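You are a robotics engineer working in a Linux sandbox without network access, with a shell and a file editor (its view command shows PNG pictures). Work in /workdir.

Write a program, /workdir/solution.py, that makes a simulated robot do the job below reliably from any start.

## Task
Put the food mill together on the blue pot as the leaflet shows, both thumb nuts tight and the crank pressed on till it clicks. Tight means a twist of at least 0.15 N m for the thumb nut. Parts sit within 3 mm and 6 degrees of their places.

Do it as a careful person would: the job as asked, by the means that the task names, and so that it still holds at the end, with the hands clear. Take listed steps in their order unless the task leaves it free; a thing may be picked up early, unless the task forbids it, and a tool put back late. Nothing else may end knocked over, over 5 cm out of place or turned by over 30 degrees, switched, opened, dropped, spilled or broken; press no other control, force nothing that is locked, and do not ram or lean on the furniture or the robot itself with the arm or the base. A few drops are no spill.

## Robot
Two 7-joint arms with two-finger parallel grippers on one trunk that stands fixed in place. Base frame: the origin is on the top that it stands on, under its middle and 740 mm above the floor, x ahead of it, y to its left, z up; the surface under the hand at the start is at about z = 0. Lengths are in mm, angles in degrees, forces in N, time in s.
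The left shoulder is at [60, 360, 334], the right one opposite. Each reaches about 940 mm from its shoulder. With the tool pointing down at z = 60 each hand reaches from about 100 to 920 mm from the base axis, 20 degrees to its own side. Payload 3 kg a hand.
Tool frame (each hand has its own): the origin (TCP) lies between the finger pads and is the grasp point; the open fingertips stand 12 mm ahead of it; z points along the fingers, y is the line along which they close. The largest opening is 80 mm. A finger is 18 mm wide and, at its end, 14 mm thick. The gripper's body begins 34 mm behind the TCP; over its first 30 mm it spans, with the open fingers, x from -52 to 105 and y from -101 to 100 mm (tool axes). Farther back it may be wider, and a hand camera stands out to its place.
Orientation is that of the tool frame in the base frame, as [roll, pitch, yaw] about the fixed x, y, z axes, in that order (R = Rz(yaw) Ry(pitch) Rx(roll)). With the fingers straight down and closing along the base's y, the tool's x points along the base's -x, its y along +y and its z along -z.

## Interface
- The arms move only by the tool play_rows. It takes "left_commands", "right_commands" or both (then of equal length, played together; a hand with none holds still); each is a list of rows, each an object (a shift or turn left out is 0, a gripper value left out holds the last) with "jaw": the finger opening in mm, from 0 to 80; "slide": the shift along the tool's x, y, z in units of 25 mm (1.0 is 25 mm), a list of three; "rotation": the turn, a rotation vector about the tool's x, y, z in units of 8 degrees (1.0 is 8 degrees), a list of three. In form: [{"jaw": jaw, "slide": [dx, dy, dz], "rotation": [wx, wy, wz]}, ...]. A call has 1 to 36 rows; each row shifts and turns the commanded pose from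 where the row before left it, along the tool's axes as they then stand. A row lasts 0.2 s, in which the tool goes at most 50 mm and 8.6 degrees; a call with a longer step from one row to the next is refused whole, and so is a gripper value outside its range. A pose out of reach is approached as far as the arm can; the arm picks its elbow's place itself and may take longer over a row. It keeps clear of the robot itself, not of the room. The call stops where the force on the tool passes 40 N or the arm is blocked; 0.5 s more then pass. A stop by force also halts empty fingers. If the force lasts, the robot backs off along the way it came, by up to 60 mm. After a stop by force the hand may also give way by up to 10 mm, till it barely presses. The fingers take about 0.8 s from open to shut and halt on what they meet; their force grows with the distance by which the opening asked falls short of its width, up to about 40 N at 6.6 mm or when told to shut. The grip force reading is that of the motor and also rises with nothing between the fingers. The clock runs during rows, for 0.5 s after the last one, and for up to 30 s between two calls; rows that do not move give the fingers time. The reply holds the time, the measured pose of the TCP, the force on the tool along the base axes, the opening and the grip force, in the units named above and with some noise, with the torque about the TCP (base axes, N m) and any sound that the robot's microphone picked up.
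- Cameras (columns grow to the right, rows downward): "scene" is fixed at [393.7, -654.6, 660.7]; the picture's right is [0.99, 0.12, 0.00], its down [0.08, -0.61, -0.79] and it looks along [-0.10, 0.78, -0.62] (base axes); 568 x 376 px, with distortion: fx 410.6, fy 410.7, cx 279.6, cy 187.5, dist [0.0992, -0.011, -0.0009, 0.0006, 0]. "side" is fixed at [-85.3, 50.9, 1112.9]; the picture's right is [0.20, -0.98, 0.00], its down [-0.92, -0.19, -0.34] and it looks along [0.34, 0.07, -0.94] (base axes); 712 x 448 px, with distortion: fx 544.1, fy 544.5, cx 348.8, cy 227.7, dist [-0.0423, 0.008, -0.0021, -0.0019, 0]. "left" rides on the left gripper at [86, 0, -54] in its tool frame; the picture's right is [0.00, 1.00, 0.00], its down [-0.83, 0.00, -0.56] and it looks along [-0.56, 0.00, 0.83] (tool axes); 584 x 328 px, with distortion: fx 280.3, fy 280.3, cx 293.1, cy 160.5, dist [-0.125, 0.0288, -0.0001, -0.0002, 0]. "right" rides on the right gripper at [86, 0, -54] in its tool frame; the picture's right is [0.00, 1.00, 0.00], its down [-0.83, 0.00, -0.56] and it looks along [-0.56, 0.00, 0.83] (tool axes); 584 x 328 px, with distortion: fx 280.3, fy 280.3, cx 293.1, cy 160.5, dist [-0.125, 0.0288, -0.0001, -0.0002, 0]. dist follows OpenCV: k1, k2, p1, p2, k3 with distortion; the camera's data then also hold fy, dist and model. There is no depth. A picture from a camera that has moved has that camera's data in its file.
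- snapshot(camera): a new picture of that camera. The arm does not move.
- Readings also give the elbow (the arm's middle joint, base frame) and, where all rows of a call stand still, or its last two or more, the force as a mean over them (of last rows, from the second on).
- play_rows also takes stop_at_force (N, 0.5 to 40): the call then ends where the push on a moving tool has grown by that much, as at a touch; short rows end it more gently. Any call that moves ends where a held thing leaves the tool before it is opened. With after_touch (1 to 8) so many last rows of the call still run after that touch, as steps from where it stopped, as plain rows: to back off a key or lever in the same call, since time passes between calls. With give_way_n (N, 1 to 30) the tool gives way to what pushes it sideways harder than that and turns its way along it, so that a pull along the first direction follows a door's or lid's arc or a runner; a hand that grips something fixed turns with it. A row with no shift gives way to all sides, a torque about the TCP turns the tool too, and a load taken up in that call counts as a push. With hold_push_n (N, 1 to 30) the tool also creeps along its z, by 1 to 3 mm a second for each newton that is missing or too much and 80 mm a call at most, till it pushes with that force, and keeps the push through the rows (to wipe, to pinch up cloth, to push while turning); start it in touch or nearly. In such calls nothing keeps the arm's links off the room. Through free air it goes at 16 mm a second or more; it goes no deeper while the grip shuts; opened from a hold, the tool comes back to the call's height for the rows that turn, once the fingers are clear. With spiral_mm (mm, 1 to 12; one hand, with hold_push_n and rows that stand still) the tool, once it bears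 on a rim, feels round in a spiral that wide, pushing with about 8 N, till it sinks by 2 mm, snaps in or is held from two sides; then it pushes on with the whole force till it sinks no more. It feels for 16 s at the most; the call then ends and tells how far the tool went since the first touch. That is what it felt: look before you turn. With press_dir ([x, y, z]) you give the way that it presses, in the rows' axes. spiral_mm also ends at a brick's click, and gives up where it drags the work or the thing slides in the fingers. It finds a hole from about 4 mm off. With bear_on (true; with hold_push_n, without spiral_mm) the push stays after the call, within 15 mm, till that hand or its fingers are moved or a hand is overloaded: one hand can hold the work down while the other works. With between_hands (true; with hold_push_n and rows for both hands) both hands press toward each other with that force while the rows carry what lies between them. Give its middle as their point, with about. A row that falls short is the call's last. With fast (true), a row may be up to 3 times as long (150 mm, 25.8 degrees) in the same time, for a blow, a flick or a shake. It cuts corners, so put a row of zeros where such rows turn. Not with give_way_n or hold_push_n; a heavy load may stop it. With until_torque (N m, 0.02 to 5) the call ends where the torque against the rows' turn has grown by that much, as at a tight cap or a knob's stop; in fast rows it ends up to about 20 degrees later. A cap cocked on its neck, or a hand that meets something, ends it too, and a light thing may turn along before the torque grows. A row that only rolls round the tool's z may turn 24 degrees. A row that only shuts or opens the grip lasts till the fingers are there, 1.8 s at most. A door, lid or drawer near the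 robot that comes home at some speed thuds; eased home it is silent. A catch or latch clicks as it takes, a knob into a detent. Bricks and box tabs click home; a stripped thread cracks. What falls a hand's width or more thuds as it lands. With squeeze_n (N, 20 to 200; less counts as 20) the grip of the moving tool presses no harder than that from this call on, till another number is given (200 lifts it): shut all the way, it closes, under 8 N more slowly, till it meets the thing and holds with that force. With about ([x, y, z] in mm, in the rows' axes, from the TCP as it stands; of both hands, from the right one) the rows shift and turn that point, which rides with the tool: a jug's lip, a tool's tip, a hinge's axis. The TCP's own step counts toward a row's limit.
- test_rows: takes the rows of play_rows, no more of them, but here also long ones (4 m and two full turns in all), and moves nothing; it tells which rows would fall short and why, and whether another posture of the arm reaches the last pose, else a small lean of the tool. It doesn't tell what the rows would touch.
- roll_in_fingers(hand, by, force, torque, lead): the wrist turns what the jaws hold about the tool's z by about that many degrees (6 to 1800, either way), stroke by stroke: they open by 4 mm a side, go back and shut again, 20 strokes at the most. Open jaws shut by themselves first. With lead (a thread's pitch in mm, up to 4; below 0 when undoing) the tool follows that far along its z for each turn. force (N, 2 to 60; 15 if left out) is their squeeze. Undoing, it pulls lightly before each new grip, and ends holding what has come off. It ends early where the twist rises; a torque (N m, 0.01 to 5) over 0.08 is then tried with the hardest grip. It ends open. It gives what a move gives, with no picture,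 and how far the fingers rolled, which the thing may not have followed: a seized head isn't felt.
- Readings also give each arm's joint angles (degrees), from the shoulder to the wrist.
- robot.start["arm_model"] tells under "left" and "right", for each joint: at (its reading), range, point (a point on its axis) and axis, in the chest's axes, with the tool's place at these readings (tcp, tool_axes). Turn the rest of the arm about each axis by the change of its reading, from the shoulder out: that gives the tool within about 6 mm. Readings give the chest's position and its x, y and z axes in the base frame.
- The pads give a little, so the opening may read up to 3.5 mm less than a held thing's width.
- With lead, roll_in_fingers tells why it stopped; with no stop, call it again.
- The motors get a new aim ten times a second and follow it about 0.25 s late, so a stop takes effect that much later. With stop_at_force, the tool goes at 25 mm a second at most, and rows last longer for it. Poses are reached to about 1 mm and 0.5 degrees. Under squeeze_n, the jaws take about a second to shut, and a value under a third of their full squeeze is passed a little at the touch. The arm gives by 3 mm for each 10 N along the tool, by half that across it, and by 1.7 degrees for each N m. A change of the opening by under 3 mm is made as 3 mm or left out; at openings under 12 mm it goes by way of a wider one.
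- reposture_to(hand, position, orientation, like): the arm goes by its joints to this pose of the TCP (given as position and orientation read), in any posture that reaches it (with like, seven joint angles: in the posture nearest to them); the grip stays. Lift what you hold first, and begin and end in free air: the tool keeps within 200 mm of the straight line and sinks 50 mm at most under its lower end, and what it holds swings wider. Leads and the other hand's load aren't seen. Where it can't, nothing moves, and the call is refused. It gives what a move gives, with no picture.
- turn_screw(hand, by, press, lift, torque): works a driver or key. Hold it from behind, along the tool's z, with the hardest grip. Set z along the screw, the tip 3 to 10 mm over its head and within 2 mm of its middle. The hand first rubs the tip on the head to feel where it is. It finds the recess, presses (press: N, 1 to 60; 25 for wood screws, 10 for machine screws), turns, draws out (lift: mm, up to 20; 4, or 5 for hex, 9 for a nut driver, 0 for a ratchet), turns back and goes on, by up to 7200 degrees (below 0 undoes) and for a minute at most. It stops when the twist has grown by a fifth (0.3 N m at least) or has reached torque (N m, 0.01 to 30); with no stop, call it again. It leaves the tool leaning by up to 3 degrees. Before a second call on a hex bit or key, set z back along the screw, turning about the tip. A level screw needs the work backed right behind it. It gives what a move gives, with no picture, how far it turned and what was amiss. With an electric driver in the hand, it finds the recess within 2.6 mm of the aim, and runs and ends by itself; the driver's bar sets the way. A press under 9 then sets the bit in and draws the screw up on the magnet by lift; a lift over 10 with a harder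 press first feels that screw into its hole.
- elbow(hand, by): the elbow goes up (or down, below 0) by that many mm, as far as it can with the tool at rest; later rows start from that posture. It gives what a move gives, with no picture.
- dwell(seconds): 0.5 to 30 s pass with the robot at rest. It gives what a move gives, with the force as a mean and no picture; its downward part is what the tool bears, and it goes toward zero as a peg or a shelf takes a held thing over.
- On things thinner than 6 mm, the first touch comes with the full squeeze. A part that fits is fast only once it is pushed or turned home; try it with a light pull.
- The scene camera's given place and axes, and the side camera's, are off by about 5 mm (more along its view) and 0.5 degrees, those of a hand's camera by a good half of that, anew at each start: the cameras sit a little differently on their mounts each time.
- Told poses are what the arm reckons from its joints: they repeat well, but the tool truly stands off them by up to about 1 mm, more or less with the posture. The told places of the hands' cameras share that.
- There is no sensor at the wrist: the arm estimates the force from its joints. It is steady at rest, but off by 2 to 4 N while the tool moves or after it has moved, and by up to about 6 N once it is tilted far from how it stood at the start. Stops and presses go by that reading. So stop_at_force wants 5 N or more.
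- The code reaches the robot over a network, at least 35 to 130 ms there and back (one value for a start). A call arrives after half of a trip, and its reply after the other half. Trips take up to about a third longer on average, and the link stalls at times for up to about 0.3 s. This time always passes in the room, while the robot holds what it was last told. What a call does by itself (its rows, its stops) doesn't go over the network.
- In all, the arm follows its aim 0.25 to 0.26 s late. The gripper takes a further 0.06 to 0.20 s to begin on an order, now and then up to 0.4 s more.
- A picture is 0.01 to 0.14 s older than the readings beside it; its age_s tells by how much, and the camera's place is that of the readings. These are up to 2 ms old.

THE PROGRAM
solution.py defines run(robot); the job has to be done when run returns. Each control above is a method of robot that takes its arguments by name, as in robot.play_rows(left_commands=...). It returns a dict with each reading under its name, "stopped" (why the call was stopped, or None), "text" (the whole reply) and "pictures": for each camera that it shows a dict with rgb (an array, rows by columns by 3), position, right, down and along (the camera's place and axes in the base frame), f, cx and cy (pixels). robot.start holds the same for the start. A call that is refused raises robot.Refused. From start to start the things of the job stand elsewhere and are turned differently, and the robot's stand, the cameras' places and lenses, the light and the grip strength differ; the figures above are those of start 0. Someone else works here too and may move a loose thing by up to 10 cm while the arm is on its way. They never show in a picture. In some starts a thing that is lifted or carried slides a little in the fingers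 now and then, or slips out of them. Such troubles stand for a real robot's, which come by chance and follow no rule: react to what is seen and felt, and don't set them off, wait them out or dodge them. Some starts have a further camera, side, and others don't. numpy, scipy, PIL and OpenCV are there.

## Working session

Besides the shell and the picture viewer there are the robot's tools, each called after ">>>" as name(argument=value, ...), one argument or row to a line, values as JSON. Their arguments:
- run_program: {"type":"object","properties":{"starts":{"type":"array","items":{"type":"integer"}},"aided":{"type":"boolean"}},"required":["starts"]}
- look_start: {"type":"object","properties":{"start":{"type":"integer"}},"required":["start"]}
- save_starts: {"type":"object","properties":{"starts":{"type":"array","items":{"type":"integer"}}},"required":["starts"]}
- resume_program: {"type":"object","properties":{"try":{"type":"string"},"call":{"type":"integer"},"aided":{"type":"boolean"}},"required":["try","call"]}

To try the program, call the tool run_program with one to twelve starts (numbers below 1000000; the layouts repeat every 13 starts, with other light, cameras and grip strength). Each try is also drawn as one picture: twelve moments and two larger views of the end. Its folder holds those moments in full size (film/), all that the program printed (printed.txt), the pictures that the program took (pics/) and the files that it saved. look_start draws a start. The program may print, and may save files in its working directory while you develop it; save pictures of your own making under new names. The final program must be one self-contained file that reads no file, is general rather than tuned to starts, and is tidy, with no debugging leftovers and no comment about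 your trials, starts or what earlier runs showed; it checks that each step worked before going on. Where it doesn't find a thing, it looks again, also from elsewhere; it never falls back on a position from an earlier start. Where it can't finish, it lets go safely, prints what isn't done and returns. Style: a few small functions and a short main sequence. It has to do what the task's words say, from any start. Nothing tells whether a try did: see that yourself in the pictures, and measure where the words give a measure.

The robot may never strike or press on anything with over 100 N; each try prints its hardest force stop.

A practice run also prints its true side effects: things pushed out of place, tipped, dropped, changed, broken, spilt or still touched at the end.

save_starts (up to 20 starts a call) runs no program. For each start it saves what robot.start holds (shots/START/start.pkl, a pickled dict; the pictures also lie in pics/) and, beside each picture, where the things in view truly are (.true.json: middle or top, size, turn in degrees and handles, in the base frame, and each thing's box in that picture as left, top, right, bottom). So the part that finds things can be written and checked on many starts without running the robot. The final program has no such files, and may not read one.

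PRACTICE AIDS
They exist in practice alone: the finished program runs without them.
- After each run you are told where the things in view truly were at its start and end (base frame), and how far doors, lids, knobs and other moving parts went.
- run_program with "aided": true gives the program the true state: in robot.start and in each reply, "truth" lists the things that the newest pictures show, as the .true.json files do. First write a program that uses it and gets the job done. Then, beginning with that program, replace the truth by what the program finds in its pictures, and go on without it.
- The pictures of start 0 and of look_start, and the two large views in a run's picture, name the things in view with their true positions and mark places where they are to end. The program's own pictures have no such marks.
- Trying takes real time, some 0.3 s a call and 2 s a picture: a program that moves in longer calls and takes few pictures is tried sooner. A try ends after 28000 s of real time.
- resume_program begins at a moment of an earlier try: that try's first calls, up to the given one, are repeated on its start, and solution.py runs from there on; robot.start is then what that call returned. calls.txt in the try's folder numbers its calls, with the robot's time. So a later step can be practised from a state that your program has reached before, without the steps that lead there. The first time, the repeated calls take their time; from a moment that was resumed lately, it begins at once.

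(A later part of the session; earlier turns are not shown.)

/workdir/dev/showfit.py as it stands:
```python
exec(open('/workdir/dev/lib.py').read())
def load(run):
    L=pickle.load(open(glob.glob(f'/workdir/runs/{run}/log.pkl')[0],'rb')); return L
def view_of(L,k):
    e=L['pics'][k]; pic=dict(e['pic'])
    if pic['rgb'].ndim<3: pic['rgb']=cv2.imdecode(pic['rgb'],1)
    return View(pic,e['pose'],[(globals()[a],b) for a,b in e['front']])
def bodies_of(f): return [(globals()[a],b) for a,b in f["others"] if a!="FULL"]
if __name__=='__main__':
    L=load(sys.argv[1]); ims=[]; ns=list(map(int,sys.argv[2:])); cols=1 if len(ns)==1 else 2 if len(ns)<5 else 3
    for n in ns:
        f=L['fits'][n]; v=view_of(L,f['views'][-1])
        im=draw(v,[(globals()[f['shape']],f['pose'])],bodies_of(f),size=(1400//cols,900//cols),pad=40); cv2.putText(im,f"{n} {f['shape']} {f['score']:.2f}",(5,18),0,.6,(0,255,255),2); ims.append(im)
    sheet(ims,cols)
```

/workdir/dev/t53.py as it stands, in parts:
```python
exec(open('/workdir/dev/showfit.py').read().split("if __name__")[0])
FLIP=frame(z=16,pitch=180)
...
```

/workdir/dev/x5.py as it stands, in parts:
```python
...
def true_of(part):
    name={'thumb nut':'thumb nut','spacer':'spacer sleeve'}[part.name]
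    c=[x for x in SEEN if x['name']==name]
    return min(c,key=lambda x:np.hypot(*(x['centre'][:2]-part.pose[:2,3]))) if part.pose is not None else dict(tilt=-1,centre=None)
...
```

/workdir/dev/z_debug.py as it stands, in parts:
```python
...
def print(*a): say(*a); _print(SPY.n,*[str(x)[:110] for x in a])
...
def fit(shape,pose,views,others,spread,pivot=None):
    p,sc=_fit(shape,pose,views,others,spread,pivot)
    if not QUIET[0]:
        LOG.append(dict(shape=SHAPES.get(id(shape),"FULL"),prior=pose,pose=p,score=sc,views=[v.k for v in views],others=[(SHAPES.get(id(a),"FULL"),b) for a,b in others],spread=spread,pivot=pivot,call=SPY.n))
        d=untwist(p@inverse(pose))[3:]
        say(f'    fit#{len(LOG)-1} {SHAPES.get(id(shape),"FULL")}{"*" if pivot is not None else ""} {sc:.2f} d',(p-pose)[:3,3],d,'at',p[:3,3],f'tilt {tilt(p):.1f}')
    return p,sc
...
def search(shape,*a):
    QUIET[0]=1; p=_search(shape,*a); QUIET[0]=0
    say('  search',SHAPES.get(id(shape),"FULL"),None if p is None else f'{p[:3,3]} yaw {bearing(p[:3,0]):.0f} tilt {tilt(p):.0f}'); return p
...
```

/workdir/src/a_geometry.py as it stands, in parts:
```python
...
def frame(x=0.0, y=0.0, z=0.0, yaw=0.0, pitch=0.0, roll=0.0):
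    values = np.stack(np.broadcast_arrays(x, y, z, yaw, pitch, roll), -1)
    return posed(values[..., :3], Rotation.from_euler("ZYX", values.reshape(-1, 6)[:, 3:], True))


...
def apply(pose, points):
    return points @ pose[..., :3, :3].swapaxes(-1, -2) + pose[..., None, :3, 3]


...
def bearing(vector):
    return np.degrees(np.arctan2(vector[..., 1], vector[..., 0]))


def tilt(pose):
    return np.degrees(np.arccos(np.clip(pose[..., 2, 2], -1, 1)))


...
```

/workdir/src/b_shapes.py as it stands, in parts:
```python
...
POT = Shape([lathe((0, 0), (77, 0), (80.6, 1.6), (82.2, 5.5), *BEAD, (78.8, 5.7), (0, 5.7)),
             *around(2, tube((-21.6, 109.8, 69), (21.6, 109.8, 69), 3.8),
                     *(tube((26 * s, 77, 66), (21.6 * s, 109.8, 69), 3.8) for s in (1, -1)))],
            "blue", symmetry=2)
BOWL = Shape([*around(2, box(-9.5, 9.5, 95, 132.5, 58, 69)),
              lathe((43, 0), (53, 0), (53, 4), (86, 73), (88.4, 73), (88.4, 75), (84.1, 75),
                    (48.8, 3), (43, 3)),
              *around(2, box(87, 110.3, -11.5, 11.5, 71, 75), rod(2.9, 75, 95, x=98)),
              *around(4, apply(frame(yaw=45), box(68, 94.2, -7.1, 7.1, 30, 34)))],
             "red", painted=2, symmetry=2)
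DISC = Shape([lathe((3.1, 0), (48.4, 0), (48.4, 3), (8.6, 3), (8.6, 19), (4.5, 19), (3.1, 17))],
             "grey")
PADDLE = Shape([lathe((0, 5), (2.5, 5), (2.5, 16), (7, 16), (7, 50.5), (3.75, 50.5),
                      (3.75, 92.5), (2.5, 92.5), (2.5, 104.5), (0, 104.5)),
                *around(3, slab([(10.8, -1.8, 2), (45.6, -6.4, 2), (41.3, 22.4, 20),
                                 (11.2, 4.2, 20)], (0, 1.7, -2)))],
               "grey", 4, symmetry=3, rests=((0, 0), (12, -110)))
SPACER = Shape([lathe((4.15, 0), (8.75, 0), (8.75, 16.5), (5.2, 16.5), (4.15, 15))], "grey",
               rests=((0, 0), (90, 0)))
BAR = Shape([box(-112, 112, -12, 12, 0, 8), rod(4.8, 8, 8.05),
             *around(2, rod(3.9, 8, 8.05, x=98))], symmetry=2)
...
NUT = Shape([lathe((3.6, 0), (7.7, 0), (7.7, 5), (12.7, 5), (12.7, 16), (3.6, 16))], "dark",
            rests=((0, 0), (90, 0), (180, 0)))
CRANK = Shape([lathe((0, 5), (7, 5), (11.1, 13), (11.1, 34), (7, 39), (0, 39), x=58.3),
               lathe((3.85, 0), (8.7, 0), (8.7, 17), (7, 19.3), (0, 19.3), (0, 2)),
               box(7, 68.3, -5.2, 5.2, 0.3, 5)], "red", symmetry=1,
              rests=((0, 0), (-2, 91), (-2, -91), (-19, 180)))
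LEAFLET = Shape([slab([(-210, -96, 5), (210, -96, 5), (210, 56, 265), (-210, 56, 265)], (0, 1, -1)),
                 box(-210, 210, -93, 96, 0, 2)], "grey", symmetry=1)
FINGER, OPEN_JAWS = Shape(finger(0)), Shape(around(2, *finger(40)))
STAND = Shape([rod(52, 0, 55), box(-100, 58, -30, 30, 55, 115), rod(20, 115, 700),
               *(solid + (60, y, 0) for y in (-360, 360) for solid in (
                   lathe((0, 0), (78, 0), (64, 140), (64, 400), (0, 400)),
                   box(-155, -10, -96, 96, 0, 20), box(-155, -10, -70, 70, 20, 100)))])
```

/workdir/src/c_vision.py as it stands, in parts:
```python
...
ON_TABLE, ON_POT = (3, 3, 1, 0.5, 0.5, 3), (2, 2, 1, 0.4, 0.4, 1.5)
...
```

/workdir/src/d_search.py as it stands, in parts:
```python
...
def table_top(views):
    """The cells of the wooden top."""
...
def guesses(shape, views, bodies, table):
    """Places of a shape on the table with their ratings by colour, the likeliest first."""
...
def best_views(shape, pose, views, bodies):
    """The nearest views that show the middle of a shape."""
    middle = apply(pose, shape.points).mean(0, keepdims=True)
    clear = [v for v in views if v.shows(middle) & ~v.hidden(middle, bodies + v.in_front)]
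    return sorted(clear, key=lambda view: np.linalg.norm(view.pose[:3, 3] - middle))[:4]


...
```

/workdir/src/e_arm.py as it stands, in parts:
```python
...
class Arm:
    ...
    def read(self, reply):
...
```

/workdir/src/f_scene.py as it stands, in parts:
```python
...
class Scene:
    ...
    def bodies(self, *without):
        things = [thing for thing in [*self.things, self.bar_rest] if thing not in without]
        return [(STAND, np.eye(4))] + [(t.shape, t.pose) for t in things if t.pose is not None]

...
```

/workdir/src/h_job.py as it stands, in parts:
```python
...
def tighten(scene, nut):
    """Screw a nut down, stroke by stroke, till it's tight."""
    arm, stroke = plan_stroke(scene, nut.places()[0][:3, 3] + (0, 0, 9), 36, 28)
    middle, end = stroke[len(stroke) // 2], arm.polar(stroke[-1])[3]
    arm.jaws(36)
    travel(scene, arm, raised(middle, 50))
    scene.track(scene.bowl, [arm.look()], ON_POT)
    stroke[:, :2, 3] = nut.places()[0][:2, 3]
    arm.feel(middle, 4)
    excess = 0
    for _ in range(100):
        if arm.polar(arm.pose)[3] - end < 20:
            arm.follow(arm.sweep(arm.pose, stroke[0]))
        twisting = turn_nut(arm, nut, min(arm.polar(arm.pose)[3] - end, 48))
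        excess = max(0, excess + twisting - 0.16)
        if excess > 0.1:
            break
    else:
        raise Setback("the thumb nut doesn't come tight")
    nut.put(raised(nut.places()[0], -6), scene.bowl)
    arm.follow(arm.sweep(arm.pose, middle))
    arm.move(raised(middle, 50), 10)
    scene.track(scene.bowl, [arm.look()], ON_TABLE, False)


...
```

```bash
cd /workdir && cat dev/lib.py; cat > dev/t56.py <<'EOF'
exec(open('/workdir/dev/showfit.py').read().split("if __name__")[0])
def surveys(L):
    ks=[k for k,e in enumerate(L['pics']) if e['front'] and e['front'][0][0]=='OPEN_JAWS']
    out=[];
    for k in ks:
        if out and len(out[-1])<16: out[-1].append(k)
        else: out.append([k])
    return out
def truths(L,ks):
    seen=[]
    for k in ks:
        for x in L['pics'][k]['truth']:
            if not any(y['name']==x['name'] and np.hypot(*np.subtract(y['centre'],x['centre'])[:2])<20 for y in seen): seen.append(x)
    return seen
if __name__=='__main__':
  for run in sorted(glob.glob('/workdir/runs/'+sys.argv[1])):
    run=run.split('/')[-1]; L=load(run)
    for i,ks in enumerate(surveys(L)):
        t=truths(L,ks)
        print(run,i,L['pics'][ks[0]]['call'],[(x['name'][:6],*map(int,x['centre']),x['tilt'],x.get('yaw')) for x in t if x['name'] in('thumb nut','spacer sleeve')])
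EOF
python dev/t56.py "047*"
```

```text
import glob,pickle,time,sys
for _f in sorted(glob.glob('/workdir/src/[a-y]_*.py')): exec(compile(open(_f).read(),_f,'exec'))
np.set_printoptions(precision=2,suppress=True,linewidth=200)
MOUNT0=frame(86,0,-54)@frame(pitch=-34.2)@frame(yaw=90)
def survey_data(s): return pickle.load(open(glob.glob(f'/workdir/runs/022_start{s}/s1.pkl')[0],'rb'))
def draw(view,bodies,others=(),scale=2,crop=True,edges=False,pad=25,size=None):
    pts=[]
    for sh,po in bodies:
        m,p,w=view.outline(sh,po,[b for b in list(bodies)+list(others) if b[1] is not po]); px,al=view.trace(po,m,p)
        ok=view.edges.query(edge_keys(px,al))[0]<1.5 if len(px) else np.zeros(0,bool); pts.append((px,al,ok))
    P=np.vstack([p[0] for p in pts]); l,t,r,b=0,0,*CANVAS
    if crop and len(P): l,t=np.maximum(P.min(0)-pad,0).astype(int); r,b=np.minimum(P.max(0)+pad,CANVAS).astype(int)
    if size: scale=min(size[0]/(r-l),size[1]/(b-t))
    im=cv2.resize(view.rgb.clip(0,255).astype(np.uint8)[t:b,l:r,::-1],None,fx=scale,fy=scale,interpolation=cv2.INTER_CUBIC)
    f=lambda u:tuple(np.int32(((u-(l,t)+.5)*scale-.5)*16))
    if edges:
        for e in view.edges.data: cv2.circle(im,f(e[:2]),8,(255,255,0),-1,cv2.LINE_AA,4)
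    for px,al,ok in pts:
        for u,a,k in zip(px,al,ok): cv2.line(im,f(u-a*.25),f(u+a*.25),(0,255,0) if k else (255,0,255),1,cv2.LINE_AA,4)
    return im
def sheet(ims,cols,out='/workdir/v/m.png'):
    h=max(i.shape[0] for i in ims); w=max(i.shape[1] for i in ims); M=np.zeros((h*((len(ims)+cols-1)//cols),w*cols,3),np.uint8)
    for k,i in enumerate(ims): M[k//cols*h:k//cols*h+i.shape[0],k%cols*w:k%cols*w+i.shape[1]]=i
    cv2.imwrite(out,M)
047_start1 0 34 [('spacer', 299, -46, 8, 0, -23.0), ('thumb ', 202, 157, 8, 0, -1.0), ('thumb ', 494, -4, 8, 0, 20.0)]
047_start1 1 76 [('spacer', 299, -46, 8, 0, -23.0), ('thumb ', 202, 157, 8, 0, -1.0), ('thumb ', 494, -4, 8, 0, 20.0)]
047_start1 2 118 [('spacer', 299, -46, 8, 0, -23.0), ('thumb ', 202, 157, 8, 0, -1.0), ('thumb ', 494, -4, 8, 0, 20.0)]
047_start1 3 160 [('spacer', 299, -46, 8, 0, -23.0), ('thumb ', 202, 157, 8, 0, -1.0), ('thumb ', 494, -4, 8, 0, 20.0)]
047_start1 4 202 [('spacer', 299, -46, 8, 0, -23.0), ('thumb ', 202, 157, 8, 0, -1.0), ('thumb ', 494, -4, 8, 0, 20.0)]
047_start1 5 244 [('spacer', 299, -46, 8, 0, -23.0), ('thumb ', 202, 157, 8, 0, -1.0), ('thumb ', 494, -4, 8, 0, 20.0)]
047_start1 6 307 [('spacer', 299, -46, 8, 0, -23.0), ('thumb ', 202, 157, 8, 0, -1.0), ('thumb ', 521, 19, 8, 0, 22.0)]
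047_start1 7 371 [('spacer', 587, -107, 9, 90, -125.0), ('thumb ', 202, 157, 8, 0, -1.0), ('thumb ', 521, 19, 8, 0, 22.0)]
047_start1 8 431 [('spacer', 517, -175, 8, 180, 52.0), ('thumb ', 202, 157, 8, 0, -1.0), ('thumb ', 521, 19, 8, 0, 22.0)]
047_start16 0 34 [('spacer', 357, -109, 8, 0, 20.0), ('thumb ', 224, 243, 8, 0, 128.0), ('thumb ', 348, 124, 8, 0, -102.0)]
047_start16 1 97 [('spacer', 357, -109, 8, 0, 20.0), ('thumb ', 224, 243, 8, 0, 128.0), ('thumb ', 349, 130, 12, 90, -89.0)]
047_start16 2 139 [('spacer', 357, -109, 8, 0, 20.0), ('thumb ', 224, 243, 8, 0, 128.0), ('thumb ', 349, 130, 12, 90, -89.0)]
047_start16 3 181 [('spacer', 357, -109, 8, 0, 20.0), ('thumb ', 224, 243, 8, 0, 128.0), ('thumb ', 349, 130, 12, 90, -89.0)]
047_start16 4 223 [('spacer', 357, -109, 8, 0, 20.0), ('thumb ', 224, 243, 8, 0, 128.0), ('thumb ', 349, 130, 12, 90, -89.0)]
047_start16 5 265 [('spacer', 357, -109, 8, 0, 20.0), ('thumb ', 224, 243, 8, 0, 128.0), ('thumb ', 349, 130, 12, 90, -89.0)]
047_start16 6 328 [('spacer', 357, -109, 8, 0, 20.0), ('thumb ', 461, 140, 8, 0, 84.0), ('thumb ', 349, 130, 12, 90, -89.0)]
047_start23 0 34 [('spacer', 521, -163, 8, 0, -48.0), ('thumb ', 438, -213, 8, 0, -123.0), ('thumb ', 551, -552, 8, 0, 123.0)]
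047_start23 1 76 [('spacer', 521, -163, 8, 0, -48.0), ('thumb ', 438, -213, 8, 0, -123.0), ('thumb ', 551, -552, 8, 0, 123.0)]
047_start23 2 118 [('spacer', 521, -163, 8, 0, -48.0), ('thumb ', 438, -213, 8, 0, -123.0), ('thumb ', 551, -552, 8, 0, 123.0)]
047_start23 3 160 [('spacer', 521, -163, 8, 0, -48.0), ('thumb ', 438, -213, 8, 0, -123.0), ('thumb ', 551, -552, 8, 0, 123.0)]
047_start23 4 202 [('spacer', 521, -163, 8, 0, -48.0), ('thumb ', 438, -213, 8, 0, -123.0), ('thumb ', 551, -552, 8, 0, 123.0)]
047_start23 5 244 [('spacer', 521, -163, 8, 0, -48.0), ('thumb ', 438, -213, 8, 0, -123.0), ('thumb ', 551, -552, 8, 0, 123.0)]
047_start23 6 309 [('spacer', 521, -163, 8, 0, -48.0), ('thumb ', 522, 201, 8, 0, -82.0), ('thumb ', 551, -552, 8, 0, 123.0)]
047_start23 7 374 [('spacer', 581, 152, 9, 90, -48.0), ('thumb ', 522, 201, 8, 0, -82.0), ('thumb ', 551, -552, 8, 0, 123.0)]
047_start23 8 438 [('spacer', 469, -163, 9, 90, -90.0), ('thumb ', 522, 201, 8, 0, -82.0), ('thumb ', 551, -552, 8, 0, 123.0)]
047_start23 9 502 [('spacer', 462, -157, 9, 90, -1.0), ('thumb ', 522, 201, 8, 0, -82.0), ('thumb ', 551, -552, 8, 0, 123.0)]
047_start23 10 564 [('spacer', 467, -161, 9, 90, 89.0), ('thumb ', 522, 201, 8, 0, -82.0), ('thumb ', 551, -552, 8, 0, 123.0)]
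047_start23 11 620 [('spacer', 467, -161, 9, 90, 89.0), ('thumb ', 522, 201, 8, 0, -82.0), ('thumb ', 551, -552, 8, 0, 123.0)]
047_start34 0 34 [('spacer', 242, -417, 8, 0, -50.0), ('thumb ', 471, -191, 8, 0, 91.0), ('thumb ', 526, -533, 8, 0, 15.0)]
047_start34 1 76 [('spacer', 242, -417, 8, 0, -50.0), ('thumb ', 471, -191, 8, 0, 91.0), ('thumb ', 526, -533, 8, 0, 15.0)]
047_start34 2 135 [('spacer', 242, -417, 8, 0, -50.0), ('thumb ', 471, -191, 8, 0, 91.0), ('thumb ', 531, -69, 8, 0, -150.0)]
047_start34 3 177 [('spacer', 242, -417, 8, 0, -50.0), ('thumb ', 471, -191, 8, 0, 91.0), ('thumb ', 531, -69, 8, 0, -150.0)]
047_start34 4 241 [('spacer', 242, -417, 8, 0, -50.0), ('thumb ', 471, -191, 8, 0, 91.0), ('thumb ', 543, 41, 8, 180, 13.0)]
047_start34 5 283 [('spacer', 242, -417, 8, 0, -50.0), ('thumb ', 471, -191, 8, 0, 91.0), ('thumb ', 543, 41, 8, 180, 13.0)]
047_start34 6 346 [('spacer', 242, -417, 8, 0, -50.0), ('thumb ', 459, -40, 8, 0, 90.0), ('thumb ', 543, 41, 8, 180, 13.0)]
047_start34 7 388 [('spacer', 242, -417, 8, 0, -50.0), ('thumb ', 459, -40, 8, 0, 90.0), ('thumb ', 543, 41, 8, 180, 13.0)]
047_start34 8 430 [('spacer', 242, -417, 8, 0, -50.0), ('thumb ', 459, -40, 8, 0, 90.0), ('thumb ', 543, 41, 8, 180, 13.0)]
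047_start34 9 472 [('spacer', 242, -417, 8, 0, -50.0), ('thumb ', 459, -40, 8, 0, 90.0), ('thumb ', 543, 41, 8, 180, 13.0)]
047_start34 10 514 [('spacer', 242, -417, 8, 0, -50.0), ('thumb ', 459, -40, 8, 0, 90.0), ('thumb ', 543, 41, 8, 180, 13.0)]
047_start34 11 556 [('spacer', 242, -417, 8, 0, -50.0), ('thumb ', 459, -40, 8, 0, 90.0), ('thumb ', 543, 41, 8, 180, 13.0)]
047_start5 0 34 [('spacer', 444, 208, 8, 0, -23.0), ('thumb ', 544, 224, 8, 0, 57.0), ('thumb ', 610, 115, 8, 0, 164.0)]
047_start5 1 96 [('spacer', 444, 208, 8, 0, -23.0), ('thumb ', 526, 135, 12, 90, 45.0), ('thumb ', 610, 115, 8, 0, 164.0)]
047_start9 0 34 [('spacer', 391, 147, 8, 0, 61.0), ('thumb ', 386, 26, 8, 0, -9.0), ('thumb ', 646, 197, 8, 0, 25.0)]
047_start9 1 76 [('spacer', 391, 147, 8, 0, 61.0), ('thumb ', 386, 26, 8, 0, -9.0), ('thumb ', 646, 197, 8, 0, 25.0)]
047_start9 2 141 [('spacer', 391, 147, 8, 0, 61.0), ('thumb ', 386, 26, 8, 0, -9.0), ('thumb ', 483, 196, 8, 180, -9.0)]
047_start9 3 183 [('spacer', 391, 147, 8, 0, 61.0), ('thumb ', 386, 26, 8, 0, -9.0), ('thumb ', 483, 196, 8, 180, -9.0)]
047_start9 4 225 [('spacer', 391, 147, 8, 0, 61.0), ('thumb ', 386, 26, 8, 0, -9.0), ('thumb ', 483, 196, 8, 180, -9.0)]
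047_start9 5 267 [('spacer', 391, 147, 8, 0, 61.0), ('thumb ', 386, 26, 8, 0, -9.0), ('thumb ', 483, 196, 8, 180, -9.0)]
047_start9 6 330 [('spacer', 391, 147, 8, 0, 61.0), ('thumb ', 341, -40, 8, 0, -9.0), ('thumb ', 483, 196, 8, 180, -9.0)]
```

```bash
cd /workdir && for s in 9 34; do grep -nE "search NUT|believed|plan thumb|Setback|Rethink|FLIP|RIGHT|fit#" runs/047_start$s/log.txt | cut -c1-150 | head -48; echo; done
```

```text
1:[34 50s]     fit#0 OPEN_JAWS* 0.74 d [ 1.6  0.4 -0.9] [-0.2  0.1 -0.1] at [ 1.6  0.4 -0.9] tilt 0.2
2:[55 76s]     fit#1 OPEN_JAWS* 0.70 d [2.5 2.8 2.3] [ 0.1  0.1 -0.1] at [2.5 2.8 2.3] tilt 0.1
10:[55 76s]   search NUT [385.6  26.    0. ] yaw 0 tilt 0
11:[55 76s]   search NUT [645.3 196.1   0. ] yaw 0 tilt 0
13:[55 76s] FLIP NUT
14:[55 76s] plan thumb nut shift None
15:[55 76s] plan thumb nut shift None
16:[55 76s] Setback no forced plan
24:[97 164s]   search NUT [645.1 196.3   0. ] yaw 0 tilt 0
25:[97 164s]   search NUT [385.2  25.5   0. ] yaw -0 tilt 0
27:[97 164s]   believed 0 true 0 [646.0, 197.0, 8.0]
28:[97 164s] plan thumb nut shift None
29:[97 164s] plan thumb nut shift 21.3 right (r806 z17 s-44 l-30) -> (r714 z15 s128 l60) +8.6
30:[102 206s]     fit#2 NUT 0.69 d [-0.4  0.  -0.8] [0.  0.1 0. ] at [644.8 196.3  -0.8] tilt 0.1
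31:[106 210s]     fit#3 NUT 0.79 d [ 1.3  0.3 -0.9] [-0.2  0.   0. ] at [646.1 196.6  -0.9] tilt 0.2
32:[106 210s]     fit#4 NUT 0.76 d [-1.2 -0.1 -0.6] [-0.1  0.3 -1.2] at [644.9 196.5  -0.6] tilt 0.3
33:[106 210s]     fit#5 NUT 0.76 d [ 0.1  0.  -0.6] [-0.1  0.3  0.4] at [645.1 196.5  -0.6] tilt 0.3
34:[106 210s]     fit#6 NUT 0.44 d [1.6 0.  3.7] [-0.2  0.1  0.1] at [646.6 196.6  19.7] tilt 179.8
37:[113 226s]     fit#7 NUT* 0.63 d [ 0.4 -0.1  0.3] [ 0.3 -4.7 -0.3] at [520.8 200.1  70.5] tilt 94.7
38:[113 226s]     fit#8 NUT* 0.73 d [ 1.4 -0.1 -4.2] [-0.5 -5.1  0.3] at [521.8 200.1  66. ] tilt 95.1
39:[113 226s]     fit#9 NUT* 0.73 d [ 1.4 -0.  -4.1] [-1.  -5.1  0.3] at [521.8 200.2  66.1] tilt 95.1
48:[162 303s]   search NUT [385.3  25.6   0. ] yaw -180 tilt 0
49:[162 303s]   search NUT [482.  194.9   0. ] yaw -0 tilt 0
51:[162 303s]   believed 0 true 0 [386.0, 26.0, 8.0]
52:[162 303s] plan thumb nut shift None
53:[162 303s] plan thumb nut shift None
54:[162 303s] Setback no forced plan
62:[204 390s]   search NUT [385.4  26.    0. ] yaw 180 tilt 0
63:[204 390s]   search NUT [482.6 194.7   0. ] yaw 0 tilt 0
65:[204 390s]   believed 0 true 0 [386.0, 26.0, 8.0]
66:[204 390s] plan thumb nut shift None
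67:[204 390s] plan thumb nut shift None
68:[204 390s] Setback no forced plan
76:[246 479s]   search NUT [385.   25.9   0. ] yaw 180 tilt 0
77:[246 479s]   search NUT [482.8 194.4   0. ] yaw -0 tilt 0
79:[246 479s]   believed 0 true 0 [386.0, 26.0, 8.0]
80:[246 479s] plan thumb nut shift None
81:[246 479s] plan thumb nut shift None
82:[246 479s] Setback no forced plan
90:[288 565s]   search NUT [385.6  25.7   0. ] yaw -180 tilt 0
91:[288 565s]   search NUT [482.4 195.    0. ] yaw -0 tilt 0
93:[288 565s]   believed 0 true 0 [386.0, 26.0, 8.0]
94:[288 565s] RIGHT NUT
95:[288 565s] plan thumb nut shift 7.4 left (r467 z19 s-114 l30) -> (r488 z19 s-105 l30) +0.0
96:[293 605s]     fit#10 NUT 0.56 d [-0.1  0.1  0.6] [ 0.   0.1 -0. ] at [385.5  25.8   0.6] tilt 0.1
97:[297 609s]     fit#11 NUT 0.61 d [ 0.2 -0.1  0.5] [ 0.  -0.2  0. ] at [385.7  25.8   0.5] tilt 0.2
98:[297 609s]     fit#12 NUT 0.61 d [-0.1  0.   0.6] [ 0.1 -0.1  0. ] at [385.7  25.8   0.6] tilt 0.1
99:[297 609s]     fit#13 NUT 0.61 d [-0.   0.   0.6] [ 0.1 -0.1  0. ] at [385.7  25.8   0.6] tilt 0.1

1:[34 52s]     fit#0 OPEN_JAWS* 0.72 d [1.7 0.  0.3] [ 0.2  0.1 -0.1] at [1.7 0.  0.3] tilt 0.2
2:[55 81s]     fit#1 OPEN_JAWS* 0.69 d [-2.2 -2.4  1.9] [-0.  -0.   0.2] at [-2.2 -2.4  1.9] tilt 0.0
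10:[55 81s]   search NUT [ 470.5 -190.4    0. ] yaw -0 tilt 0
11:[55 81s]   search NUT [ 526.1 -532.2    0. ] yaw -0 tilt 0
13:[55 81s] FLIP NUT
14:[55 81s] plan thumb nut shift None
15:[55 81s] plan thumb nut shift None
16:[55 81s] Setback no forced plan
24:[97 170s]   search NUT [ 526.7 -532.     0. ] yaw -0 tilt 0
25:[97 170s]   search NUT [ 471.6 -190.3    0. ] yaw 0 tilt 0
27:[97 170s]   believed 0 true 0 [526.0, -533.0, 8.0]
28:[97 170s] plan thumb nut shift None
29:[97 170s] plan thumb nut shift 23.4 right (r494 z17 s220 l53) -> (r525 z16 s157 l-35) +12.0
30:[101 207s]     fit#2 NUT 0.59 d [-0.1 -0.4 -0.1] [0. 0. 0.] at [ 526.6 -532.3   -0.1] tilt 0.0
31:[103 209s]     fit#3 NUT 0.72 d [-0.1 -0.3  0.4] [-0.   0.3 -0.1] at [ 526.4 -532.6    0.4] tilt 0.3
32:[103 209s]     fit#4 NUT 0.69 d [0.  0.1 0.1] [-0.   0.4 -0.1] at [ 526.4 -532.5    0.1] tilt 0.4
33:[103 209s]     fit#5 NUT 0.69 d [-0.   0.   0.1] [-0.   0.4 -0.1] at [ 526.4 -532.5    0.1] tilt 0.4
34:[103 209s]     fit#6 NUT 0.41 d [0.6 0.1 2.9] [ 0.2 -0.3  0.1] at [ 527.1 -532.4   18.9] tilt 179.7
39:[109 231s] Setback the thumb nut slipped out of the fingers
47:[156 296s]   search NUT [531.4 -69.6   0. ] yaw -0 tilt 0
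49:[156 296s]   search NUT [ 470.8 -190.5    0. ] yaw -0 tilt 0
50:[156 296s]   believed 0 true 0 [471.0, -191.0, 8.0]
51:[156 296s] plan thumb nut shift None
52:[156 296s] plan thumb nut shift None
53:[156 296s] Setback no forced plan
61:[198 380s]   search NUT [531.2 -69.5   0. ] yaw -0 tilt 0
62:[198 380s]   search NUT [ 471.2 -191.     0. ] yaw 0 tilt 0
64:[198 380s]   believed 0 true 0 [531.0, -69.0, 8.0]
65:[198 380s] plan thumb nut shift None
66:[198 380s] plan thumb nut shift 25.2 left (r636 z17 s32 l-30) -> (r575 z15 s63 l59) +9.7
67:[203 421s]     fit#7 NUT 0.74 d [ 0.7 -0.1  0.3] [ 0.   0.  -0.4] at [531.9 -69.6   0.3] tilt 0.1
68:[207 424s]     fit#8 NUT 0.76 d [-0.5  0.3  0.3] [-0.1  0.  -1.4] at [531.4 -69.2   0.3] tilt 0.1
69:[207 424s]     fit#9 NUT 0.77 d [ 0.8 -0.2  0. ] [-0.1 -0.1 -1.1] at [532.2 -69.5   0. ] tilt 0.1
70:[207 424s]     fit#10 NUT 0.77 d [-0.  0.  0.] [-0.1 -0.1 -0.6] at [532.2 -69.5   0. ] tilt 0.1
71:[207 424s]     fit#11 NUT 0.48 d [ 2.3 -0.1  3.8] [ 0.   0.1 -0.1] at [534.5 -69.5  19.8] tilt 179.9
74:[213 436s]     fit#12 NUT* 0.77 d [0.1 0.2 0.3] [-0.2  0.1 -0.1] at [520.8  20.6  72.2] tilt 89.9
75:[213 436s]     fit#13 NUT* 0.77 d [0.1 0.2 0.5] [-0.3  0.1 -0.1] at [520.8  20.7  72.4] tilt 89.9
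76:[213 436s]     fit#14 NUT* 0.77 d [0.1 0.2 0.6] [-0.   0.4 -0. ] at [520.8  20.7  72.4] tilt 90.0
86:[262 518s]   search NUT [ 470.6 -190.1    0. ] yaw 45 tilt 0
87:[262 518s]   search NUT [542.8  39.9   0. ] yaw -0 tilt 0
89:[262 518s]   believed 0 true 0 [471.0, -191.0, 8.0]
90:[262 518s] plan thumb nut shift None
91:[262 518s] plan thumb nut shift None
92:[262 518s] Setback no forced plan
100:[304 604s]   search NUT [ 470.8 -190.2    0. ] yaw 45 tilt 0
101:[304 604s]   search NUT [543.9  40.2   0. ] yaw -0 tilt 0
103:[304 604s]   believed 0 true 0 [471.0, -191.0, 8.0]
104:[304 604s] RIGHT NUT
```

```bash
cd /workdir && export OMP_NUM_THREADS=1 OPENBLAS_NUM_THREADS=1 && cat > dev/t57.py <<'EOF'
# cache surveys (views + big bodies) for the small-part search
exec(open('/workdir/dev/t56.py').read().split("if __name__=='__main__':\n  for run")[0])
def prep(run,i):
    L=load(run); ks=surveys(L)[i]; views=[view_of(L,k) for k in ks]; table=table_top(views); bodies=[(STAND,np.eye(4))]
    for sh in (LEAFLET,POT,BOWL,DISC,BAR,CRANK,PADDLE):
        p=search(sh,views,bodies,table,None)
        if p is not None: bodies.append((sh,p))
    return views,table,bodies,truths(L,ks)
if __name__=='__main__':
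  for a in sys.argv[1:]:
    run,i=a.split(':'); views,table,bodies,tr=prep(run,int(i))
    pickle.dump([(SHN,p) for SHN,p in [([k for k,v in globals().items() if v is s and k.isupper()][0],p) for s,p in bodies]],open(f'/workdir/v/bod_{run}_{i}.pkl','wb'))
    print(a,[(x['name'][:6],*map(int,x['centre']),x['tilt'],x.get('yaw')) for x in tr if x['name'] in('thumb nut','spacer sleeve')])
    for sh in (NUT,NUT,SPACER):
        for rating,pose in itertools.islice(guesses(sh,views,bodies,table),8):
            p,sc=fit(sh,pose,best_views(sh,pose,views,bodies),bodies,ON_TABLE)
            print('   ',f'{rating:.2f} {sc:.2f} sum {rating/2+sc:.2f}',apply(p,sh.points).mean(0),round(tilt(p)),round(bearing(p[:3,2])))
        p=search(sh,views,bodies,table,None); print(' ->',None if p is None else (apply(p,sh.points).mean(0),round(tilt(p))))
        if p is not None: bodies.append((sh,p))
EOF
time python dev/t57.py 047_start5:1 047_start16:1 047_start1:7
```

```text
047_start5:1 [('spacer', 444, 208, 8, 0, -23.0), ('thumb ', 526, 135, 12, 90, 45.0), ('thumb ', 610, 115, 8, 0, 164.0)]
    1.01 0.41 sum 0.91 [609.49 111.64  11.32] 90 97
    0.99 0.76 sum 1.26 [609.38 113.44   9.39] 0 69
    0.96 0.59 sum 1.07 [609.92 113.09   8.85] 180 -168
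    0.93 0.42 sum 0.88 [607.12 113.13  11.81] 90 7
    0.90 0.39 sum 0.84 [526.78 133.3   12.77] 90 -25
    0.86 0.43 sum 0.85 [610.45 112.63  12.45] 90 157
    0.84 0.38 sum 0.80 [608.62 116.61  12.41] 90 -84
    0.83 0.49 sum 0.91 [528.26 130.09   9.27] 0 -93
 -> (array([609.37, 113.43,   9.84]), 0)
    0.90 0.39 sum 0.84 [526.78 133.3   12.77] 90 -25
    0.83 0.49 sum 0.91 [528.26 130.09   9.27] 0 -93
    0.82 0.33 sum 0.74 [529.13 130.25  11.65] 90 6
    0.78 0.44 sum 0.83 [529.85 131.34   6.  ] 180 -42
    0.74 0.37 sum 0.73 [527.45 131.45  12.11] 90 169
    0.65 0.60 sum 0.92 [526.55 132.19  11.77] 90 -46
    0.62 0.50 sum 0.81 [527.69 131.52  11.81] 90 134
    0.57 0.38 sum 0.67 [527.45 129.75  12.24] 90 41
 -> (array([526.55, 132.19,  12.7 ]), 90)
    1.14 0.69 sum 1.26 [444.41 206.55   9.98] 0 137
    0.94 0.49 sum 0.96 [443.69 205.82   9.02] 90 -126
    0.83 0.46 sum 0.87 [443.01 207.24   8.85] 90 -162
    0.74 0.48 sum 0.85 [445.07 205.67   8.63] 90 -37
    0.70 0.51 sum 0.86 [444.63 207.58   9.04] 90 77
    0.66 0.49 sum 0.81 [444.38 205.4    8.81] 90 -66
    0.56 0.32 sum 0.60 [  64.46 -446.88    9.47] 0 75
    0.56 0.48 sum 0.76 [444.12 205.22   8.95] 90 -90
 -> (array([444.41, 206.55,   9.38]), 0)
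047_start16:1 [('spacer', 357, -109, 8, 0, 20.0), ('thumb ', 224, 243, 8, 0, 128.0), ('thumb ', 349, 130, 12, 90, -89.0)]
    0.99 0.38 sum 0.87 [223.18 242.31  12.47] 90 -173
    0.99 0.70 sum 1.19 [224.59 243.13   9.48] 0 -133
    0.88 0.37 sum 0.81 [227.82 241.94  12.08] 90 162
    0.86 0.58 sum 1.01 [223.49 243.41   7.48] 180 5
    0.86 0.40 sum 0.83 [220.4  242.48  12.34] 90 -13
    0.76 0.39 sum 0.77 [225.67 240.51  12.61] 90 131
    0.72 0.42 sum 0.79 [351.21 131.2   12.39] 90 -30
    0.72 0.57 sum 0.93 [352.92 129.85   9.41] 0 -163
 -> (array([224.6 , 243.14,   9.84]), 0)
    0.72 0.42 sum 0.79 [351.21 131.2   12.39] 90 -30
    0.72 0.57 sum 0.93 [352.92 129.85   9.41] 0 -163
    0.65 0.36 sum 0.69 [351.85 130.33  12.3 ] 90 139
    0.59 0.38 sum 0.67 [353.51 131.71  12.56] 90 -101
    0.57 0.52 sum 0.81 [352.51 129.24   6.52] 180 -57
    0.52 0.49 sum 0.75 [350.81 129.79  12.46] 90 11
    0.49 0.53 sum 0.77 [ 353.87 -105.74   10.39] 0 -27
    0.48 0.40 sum 0.64 [ 353.6  -104.68   12.83] 90 -12
 -> (array([352.92, 129.85,   9.84]), 0)
    1.11 0.71 sum 1.27 [ 356.38 -109.21    9.62] 0 80
    0.95 0.52 sum 0.99 [ 356.17 -108.08    9.04] 90 102
    0.86 0.52 sum 0.95 [ 356.74 -110.29    9.07] 90 -78
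    0.76 0.49 sum 0.87 [ 355.38 -107.68    8.56] 90 78
    0.69 0.48 sum 0.83 [ 354.74 -109.68    8.55] 90 -103
    0.66 0.52 sum 0.85 [ 355.89 -107.69    9.  ] 90 126
    0.56 0.25 sum 0.53 [ 59.78 273.05  10.02] 0 153
    0.54 0.51 sum 0.78 [ 357.17 -109.34    9.08] 90 -54
 -> (array([ 356.38, -109.22,    9.38]), 0)
047_start1:7 [('spacer', 587, -107, 9, 90, -125.0), ('thumb ', 202, 157, 8, 0, -1.0), ('thumb ', 521, 19, 8, 0, 22.0)]
    1.07 0.72 sum 1.25 [521.02  18.13   9.33] 0 -83
    1.06 0.42 sum 0.95 [201.12 158.75  12.19] 90 -47
    1.05 0.39 sum 0.92 [523.21  18.68  12.39] 90 -174
    1.05 0.76 sum 1.29 [202.67 157.27   9.21] 0 -55
    1.00 0.38 sum 0.88 [205.47 156.38  12.38] 90 162
    0.97 0.39 sum 0.88 [522.7   17.31  12.14] 90 157
    0.97 0.56 sum 1.04 [521.25  18.63   8.28] 180 125
    0.97 0.61 sum 1.09 [202.31 157.97   7.45] 180 -150
 -> (array([202.67, 157.28,   9.84]), 0)
    1.07 0.72 sum 1.25 [521.02  18.13   9.33] 0 -83
    1.05 0.39 sum 0.92 [523.21  18.68  12.39] 90 -174
    0.97 0.39 sum 0.88 [522.7   17.31  12.14] 90 157
    0.97 0.56 sum 1.04 [521.25  18.63   8.28] 180 125
    0.91 0.34 sum 0.80 [521.02  18.66  12.75] 90 30
    0.85 0.38 sum 0.81 [521.18  21.27  11.96] 90 -114
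    0.82 0.36 sum 0.77 [518.62  18.23  13.08] 90 5
    0.77 0.40 sum 0.78 [522.66  19.49  12.14] 90 -150
 -> (array([521.02,  18.13,   9.84]), 0)
    1.26 0.48 sum 1.11 [ 587.51 -107.34    9.18] 0 -25
    1.11 0.35 sum 0.90 [ 585.38 -109.4     8.59] 90 -78
    1.01 0.35 sum 0.85 [ 584.61 -107.06    8.73] 90 103
    0.92 0.36 sum 0.82 [ 586.87 -108.93    9.05] 90 12
    0.84 0.64 sum 1.06 [ 587.97 -107.76    8.63] 90 -26
    0.78 0.71 sum 1.10 [ 586.71 -106.56    7.86] 90 144
    0.75 0.57 sum 0.94 [ 588.07 -108.3     8.16] 90 -52
    0.73 0.25 sum 0.61 [ 64.24 275.14   9.79] 0 -164
 -> (array([ 587.5 , -107.34,    9.38]), 0)
real	2m24.485s
user	2m27.569s
sys	0m2.565s
```

```bash
cd /workdir && export OMP_NUM_THREADS=1 OPENBLAS_NUM_THREADS=1 && cat > dev/t58.py <<'EOF'
exec(open('/workdir/dev/showfit.py').read().split("if __name__")[0])
def rest_scores(shape,pose,vs,others):
    middle=apply(pose,shape.points).mean(0); out=[]
    for rest in shape.rests:
        centred=frame(*-apply(rest,shape.points).mean(0)[:2])@rest
        turns=np.arange(0,360,30 if abs(rest[2,2])<.5 else 360)
        out.append(max((fit(shape,frame(*middle[:2],0,t)@centred,vs,others,(3,3,1,.5,.5,10)) for t in turns),key=lambda f:f[1]))
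    return out
if __name__=='__main__':
  for run in sorted(glob.glob('/workdir/runs/'+sys.argv[1])):
    run=run.split('/')[-1]; L=load(run); done=set()
    for n,f in enumerate(L['fits']):
        if f['shape'] in('NUT','SPACER') and f['pivot'] is None and len(f['views'])==2 and f['pose'][2,3]<30 and f['call'] not in done:
            done.add(f['call']); sh=globals()[f['shape']]
            vs=[view_of(L,k) for k in f['views']]; P=f['pose']
            c=[x for x in L['pics'][f['views'][-1]]['truth'] if x['name']=={'NUT':'thumb nut','SPACER':'spacer sleeve'}[f['shape']]]
            tr=min(c,key=lambda x:np.hypot(*(x['centre'][:2]-P[:2,3]))) if c else dict(tilt=None)
            t0=time.time(); out=[' '.join(f'{s:.2f}' for p,s in rest_scores(sh,P,v,bodies_of(f))) for v in (vs[:1],vs)]
            print(run,n,f['shape'],'true',tr['tilt'],'bel',round(tilt(P)),*out,f'{time.time()-t0:.0f}s',sep=' | ',flush=True)
EOF
(python dev/t58.py "047*" > v/t58a.txt 2>&1 &); timeout 550 python dev/t58.py "046*" > v/t58b.txt 2>&1; cat v/t58a.txt v/t58b.txt
```

```text
047_start1 | 4 | NUT | true | 0 | bel | 0 | 0.62 0.43 0.39 | 0.69 0.38 0.47 | 4s
047_start1 | 12 | SPACER | true | 0 | bel | 0 | 0.74 0.47 | 0.79 0.46 | 3s
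047_start1 | 18 | SPACER | true | 90 | bel | 0 | 0.41 0.73 | 0.42 0.75 | 4s
047_start1 | 21 | SPACER | true | 180 | bel | 0 | 0.68 0.48 | 0.73 0.50 | 3s
047_start1 | 24 | SPACER | true | 180 | bel | 0 | 0.70 0.43 | 0.73 0.40 | 3s
047_start1 | 27 | SPACER | true | 180 | bel | 0 | 0.72 0.56 | 0.79 0.63 | 3s
047_start16 | 4 | NUT | true | 0 | bel | 0 | 0.62 0.40 0.37 | 0.64 0.32 0.36 | 4s
047_start16 | 12 | NUT | true | 0 | bel | 0 | 0.62 0.39 0.33 | 0.68 0.46 0.37 | 4s
047_start23 | 4 | NUT | true | 0 | bel | 0 | 0.67 0.45 0.48 | 0.68 0.38 0.46 | 4s
047_start23 | 12 | SPACER | true | 0 | bel | 0 | 0.69 0.56 | 0.71 0.61 | 4s
047_start23 | 18 | SPACER | true | 90 | bel | 90 | 0.27 0.72 | 0.31 0.72 | 3s
047_start23 | 24 | SPACER | true | 90 | bel | 90 | 0.34 0.74 | 0.38 0.78 | 4s
047_start23 | 30 | SPACER | true | 90 | bel | 90 | 0.41 0.73 | 0.49 0.80 | 3s
047_start34 | 4 | NUT | true | 0 | bel | 0 | 0.59 0.39 0.35 | 0.68 0.31 0.41 | 4s
047_start34 | 9 | NUT | true | 0 | bel | 0 | 0.74 0.47 0.45 | 0.77 0.42 0.48 | 4s
047_start34 | 17 | NUT | true | 0 | bel | 0 | 0.67 0.37 0.47 | 0.66 0.32 0.41 | 4s
047_start5 | 4 | NUT | true | 0 | bel | 0 | 0.65 0.38 0.37 | 0.67 0.30 0.37 | 4s
047_start5 | 12 | NUT | true | 0 | bel | 0 | 0.66 0.38 0.35 | 0.69 0.34 0.36 | 4s
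047_start9 | 4 | NUT | true | 0 | bel | 0 | 0.70 0.45 0.46 | 0.77 0.35 0.43 | 4s
047_start9 | 12 | NUT | true | 0 | bel | 0 | 0.56 0.28 0.37 | 0.62 0.27 0.38 | 4s
046_start64 | 66 | SPACER | true | 0 | bel | 0 | 0.70 0.58 | 0.73 0.58 | 4s
046_start64 | 113 | NUT | true | 0 | bel | 0 | 0.69 0.42 0.42 | 0.66 0.38 0.42 | 4s
046_start64 | 133 | NUT | true | 0 | bel | 0 | 0.70 0.46 0.50 | 0.74 0.45 0.51 | 4s
046_start65 | 70 | SPACER | true | 0 | bel | 0 | 0.72 0.44 | 0.75 0.48 | 4s
046_start65 | 112 | NUT | true | 0 | bel | 0 | 0.73 0.27 0.48 | 0.72 0.31 0.45 | 3s
046_start65 | 140 | NUT | true | 0 | bel | 0 | 0.70 0.34 0.43 | 0.66 0.38 0.37 | 4s
046_start66 | 61 | SPACER | true | 0 | bel | 0 | 0.75 0.53 | 0.78 0.56 | 4s
046_start66 | 103 | NUT | true | 0 | bel | 0 | 0.69 0.42 0.42 | 0.68 0.35 0.44 | 4s
046_start66 | 123 | NUT | true | 0 | bel | 0 | 0.72 0.49 0.43 | 0.72 0.38 0.47 | 4s
046_start67 | 4 | NUT | true | 0 | bel | 0 | 0.64 0.36 0.42 | 0.67 0.30 0.40 | 4s
046_start67 | 67 | SPACER | true | 0 | bel | 0 | 0.76 0.52 | 0.77 0.53 | 4s
046_start67 | 109 | NUT | true | 0 | bel | 0 | 0.68 0.47 0.41 | 0.71 0.36 0.44 | 4s
046_start67 | 129 | NUT | true | 0 | bel | 0 | 0.66 0.44 0.41 | 0.71 0.41 0.44 | 4s
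046_start68 | 61 | SPACER | true | 0 | bel | 0 | 0.66 0.46 | 0.70 0.50 | 3s
046_start68 | 103 | NUT | true | 0 | bel | 0 | 0.64 0.43 0.39 | 0.72 0.36 0.43 | 4s
046_start68 | 151 | NUT | true | 0 | bel | 0 | 0.58 0.41 0.35 | 0.62 0.33 0.37 | 4s
046_start69 | 61 | SPACER | true | 0 | bel | 0 | 0.67 0.50 | 0.73 0.54 | 4s
046_start69 | 103 | NUT | true | 0 | bel | 0 | 0.65 0.48 0.39 | 0.69 0.38 0.43 | 4s
046_start69 | 127 | NUT | true | 0 | bel | 0 | 0.71 0.34 0.44 | 0.71 0.30 0.44 | 4s
046_start69 | 132 | NUT | true | 180 | bel | 0 | 0.61 0.38 0.68 | 0.67 0.38 0.71 | 4s
046_start70 | 61 | SPACER | true | 0 | bel | 0 | 0.69 0.50 | 0.71 0.51 | 4s
046_start70 | 103 | NUT | true | 0 | bel | 0 | 0.71 0.44 0.43 | 0.74 0.42 0.48 | 4s
046_start70 | 127 | NUT | true | 0 | bel | 0 | 0.70 0.45 0.42 | 0.72 0.39 0.45 | 4s
046_start71 | 64 | SPACER | true | 0 | bel | 0 | 0.73 0.52 | 0.76 0.55 | 4s
046_start71 | 106 | NUT | true | 0 | bel | 0 | 0.69 0.44 0.42 | 0.70 0.39 0.45 | 4s
046_start71 | 126 | NUT | true | 0 | bel | 0 | 0.67 0.44 0.39 | 0.72 0.40 0.44 | 4s
046_start72 | 61 | SPACER | true | 0 | bel | 0 | 0.69 0.39 | 0.73 0.39 | 3s
046_start72 | 103 | NUT | true | 0 | bel | 0 | 0.69 0.35 0.46 | 0.72 0.31 0.46 | 4s
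046_start72 | 123 | NUT | true | 0 | bel | 0 | 0.73 0.32 0.48 | 0.70 0.31 0.43 | 4s
046_start73 | 4 | NUT | true | 0 | bel | 0 | 0.63 0.35 0.43 | 0.64 0.29 0.37 | 4s
046_start73 | 73 | SPACER | true | 0 | bel | 0 | 0.75 0.48 | 0.74 0.42 | 3s
046_start73 | 115 | NUT | true | 0 | bel | 0 | 0.68 0.44 0.43 | 0.68 0.36 0.44 | 4s
046_start73 | 135 | NUT | true | 0 | bel | 0 | 0.74 0.46 0.45 | 0.72 0.42 0.47 | 4s
046_start74 | 4 | NUT | true | 0 | bel | 0 | 0.62 0.28 0.41 | 0.66 0.30 0.41 | 3s
046_start74 | 67 | SPACER | true | 0 | bel | 0 | 0.75 0.52 | 0.77 0.54 | 3s
046_start74 | 114 | NUT | true | 0 | bel | 0 | 0.65 0.45 0.39 | 0.69 0.37 0.41 | 4s
046_start74 | 138 | NUT | true | 0 | bel | 0 | 0.71 0.35 0.45 | 0.70 0.37 0.43 | 4s
046_start75 | 71 | SPACER | true | 0 | bel | 0 | 0.75 0.52 | 0.79 0.55 | 4s
046_start75 | 113 | NUT | true | 0 | bel | 0 | 0.67 0.52 0.49 | 0.69 0.41 0.44 | 4s
046_start75 | 133 | NUT | true | 0 | bel | 0 | 0.66 0.44 0.39 | 0.67 0.35 0.40 | 4s
046_start75 | 139 | NUT | true | 0 | bel | 0 | 0.75 0.48 0.45 | 0.76 0.41 0.47 | 4s
```

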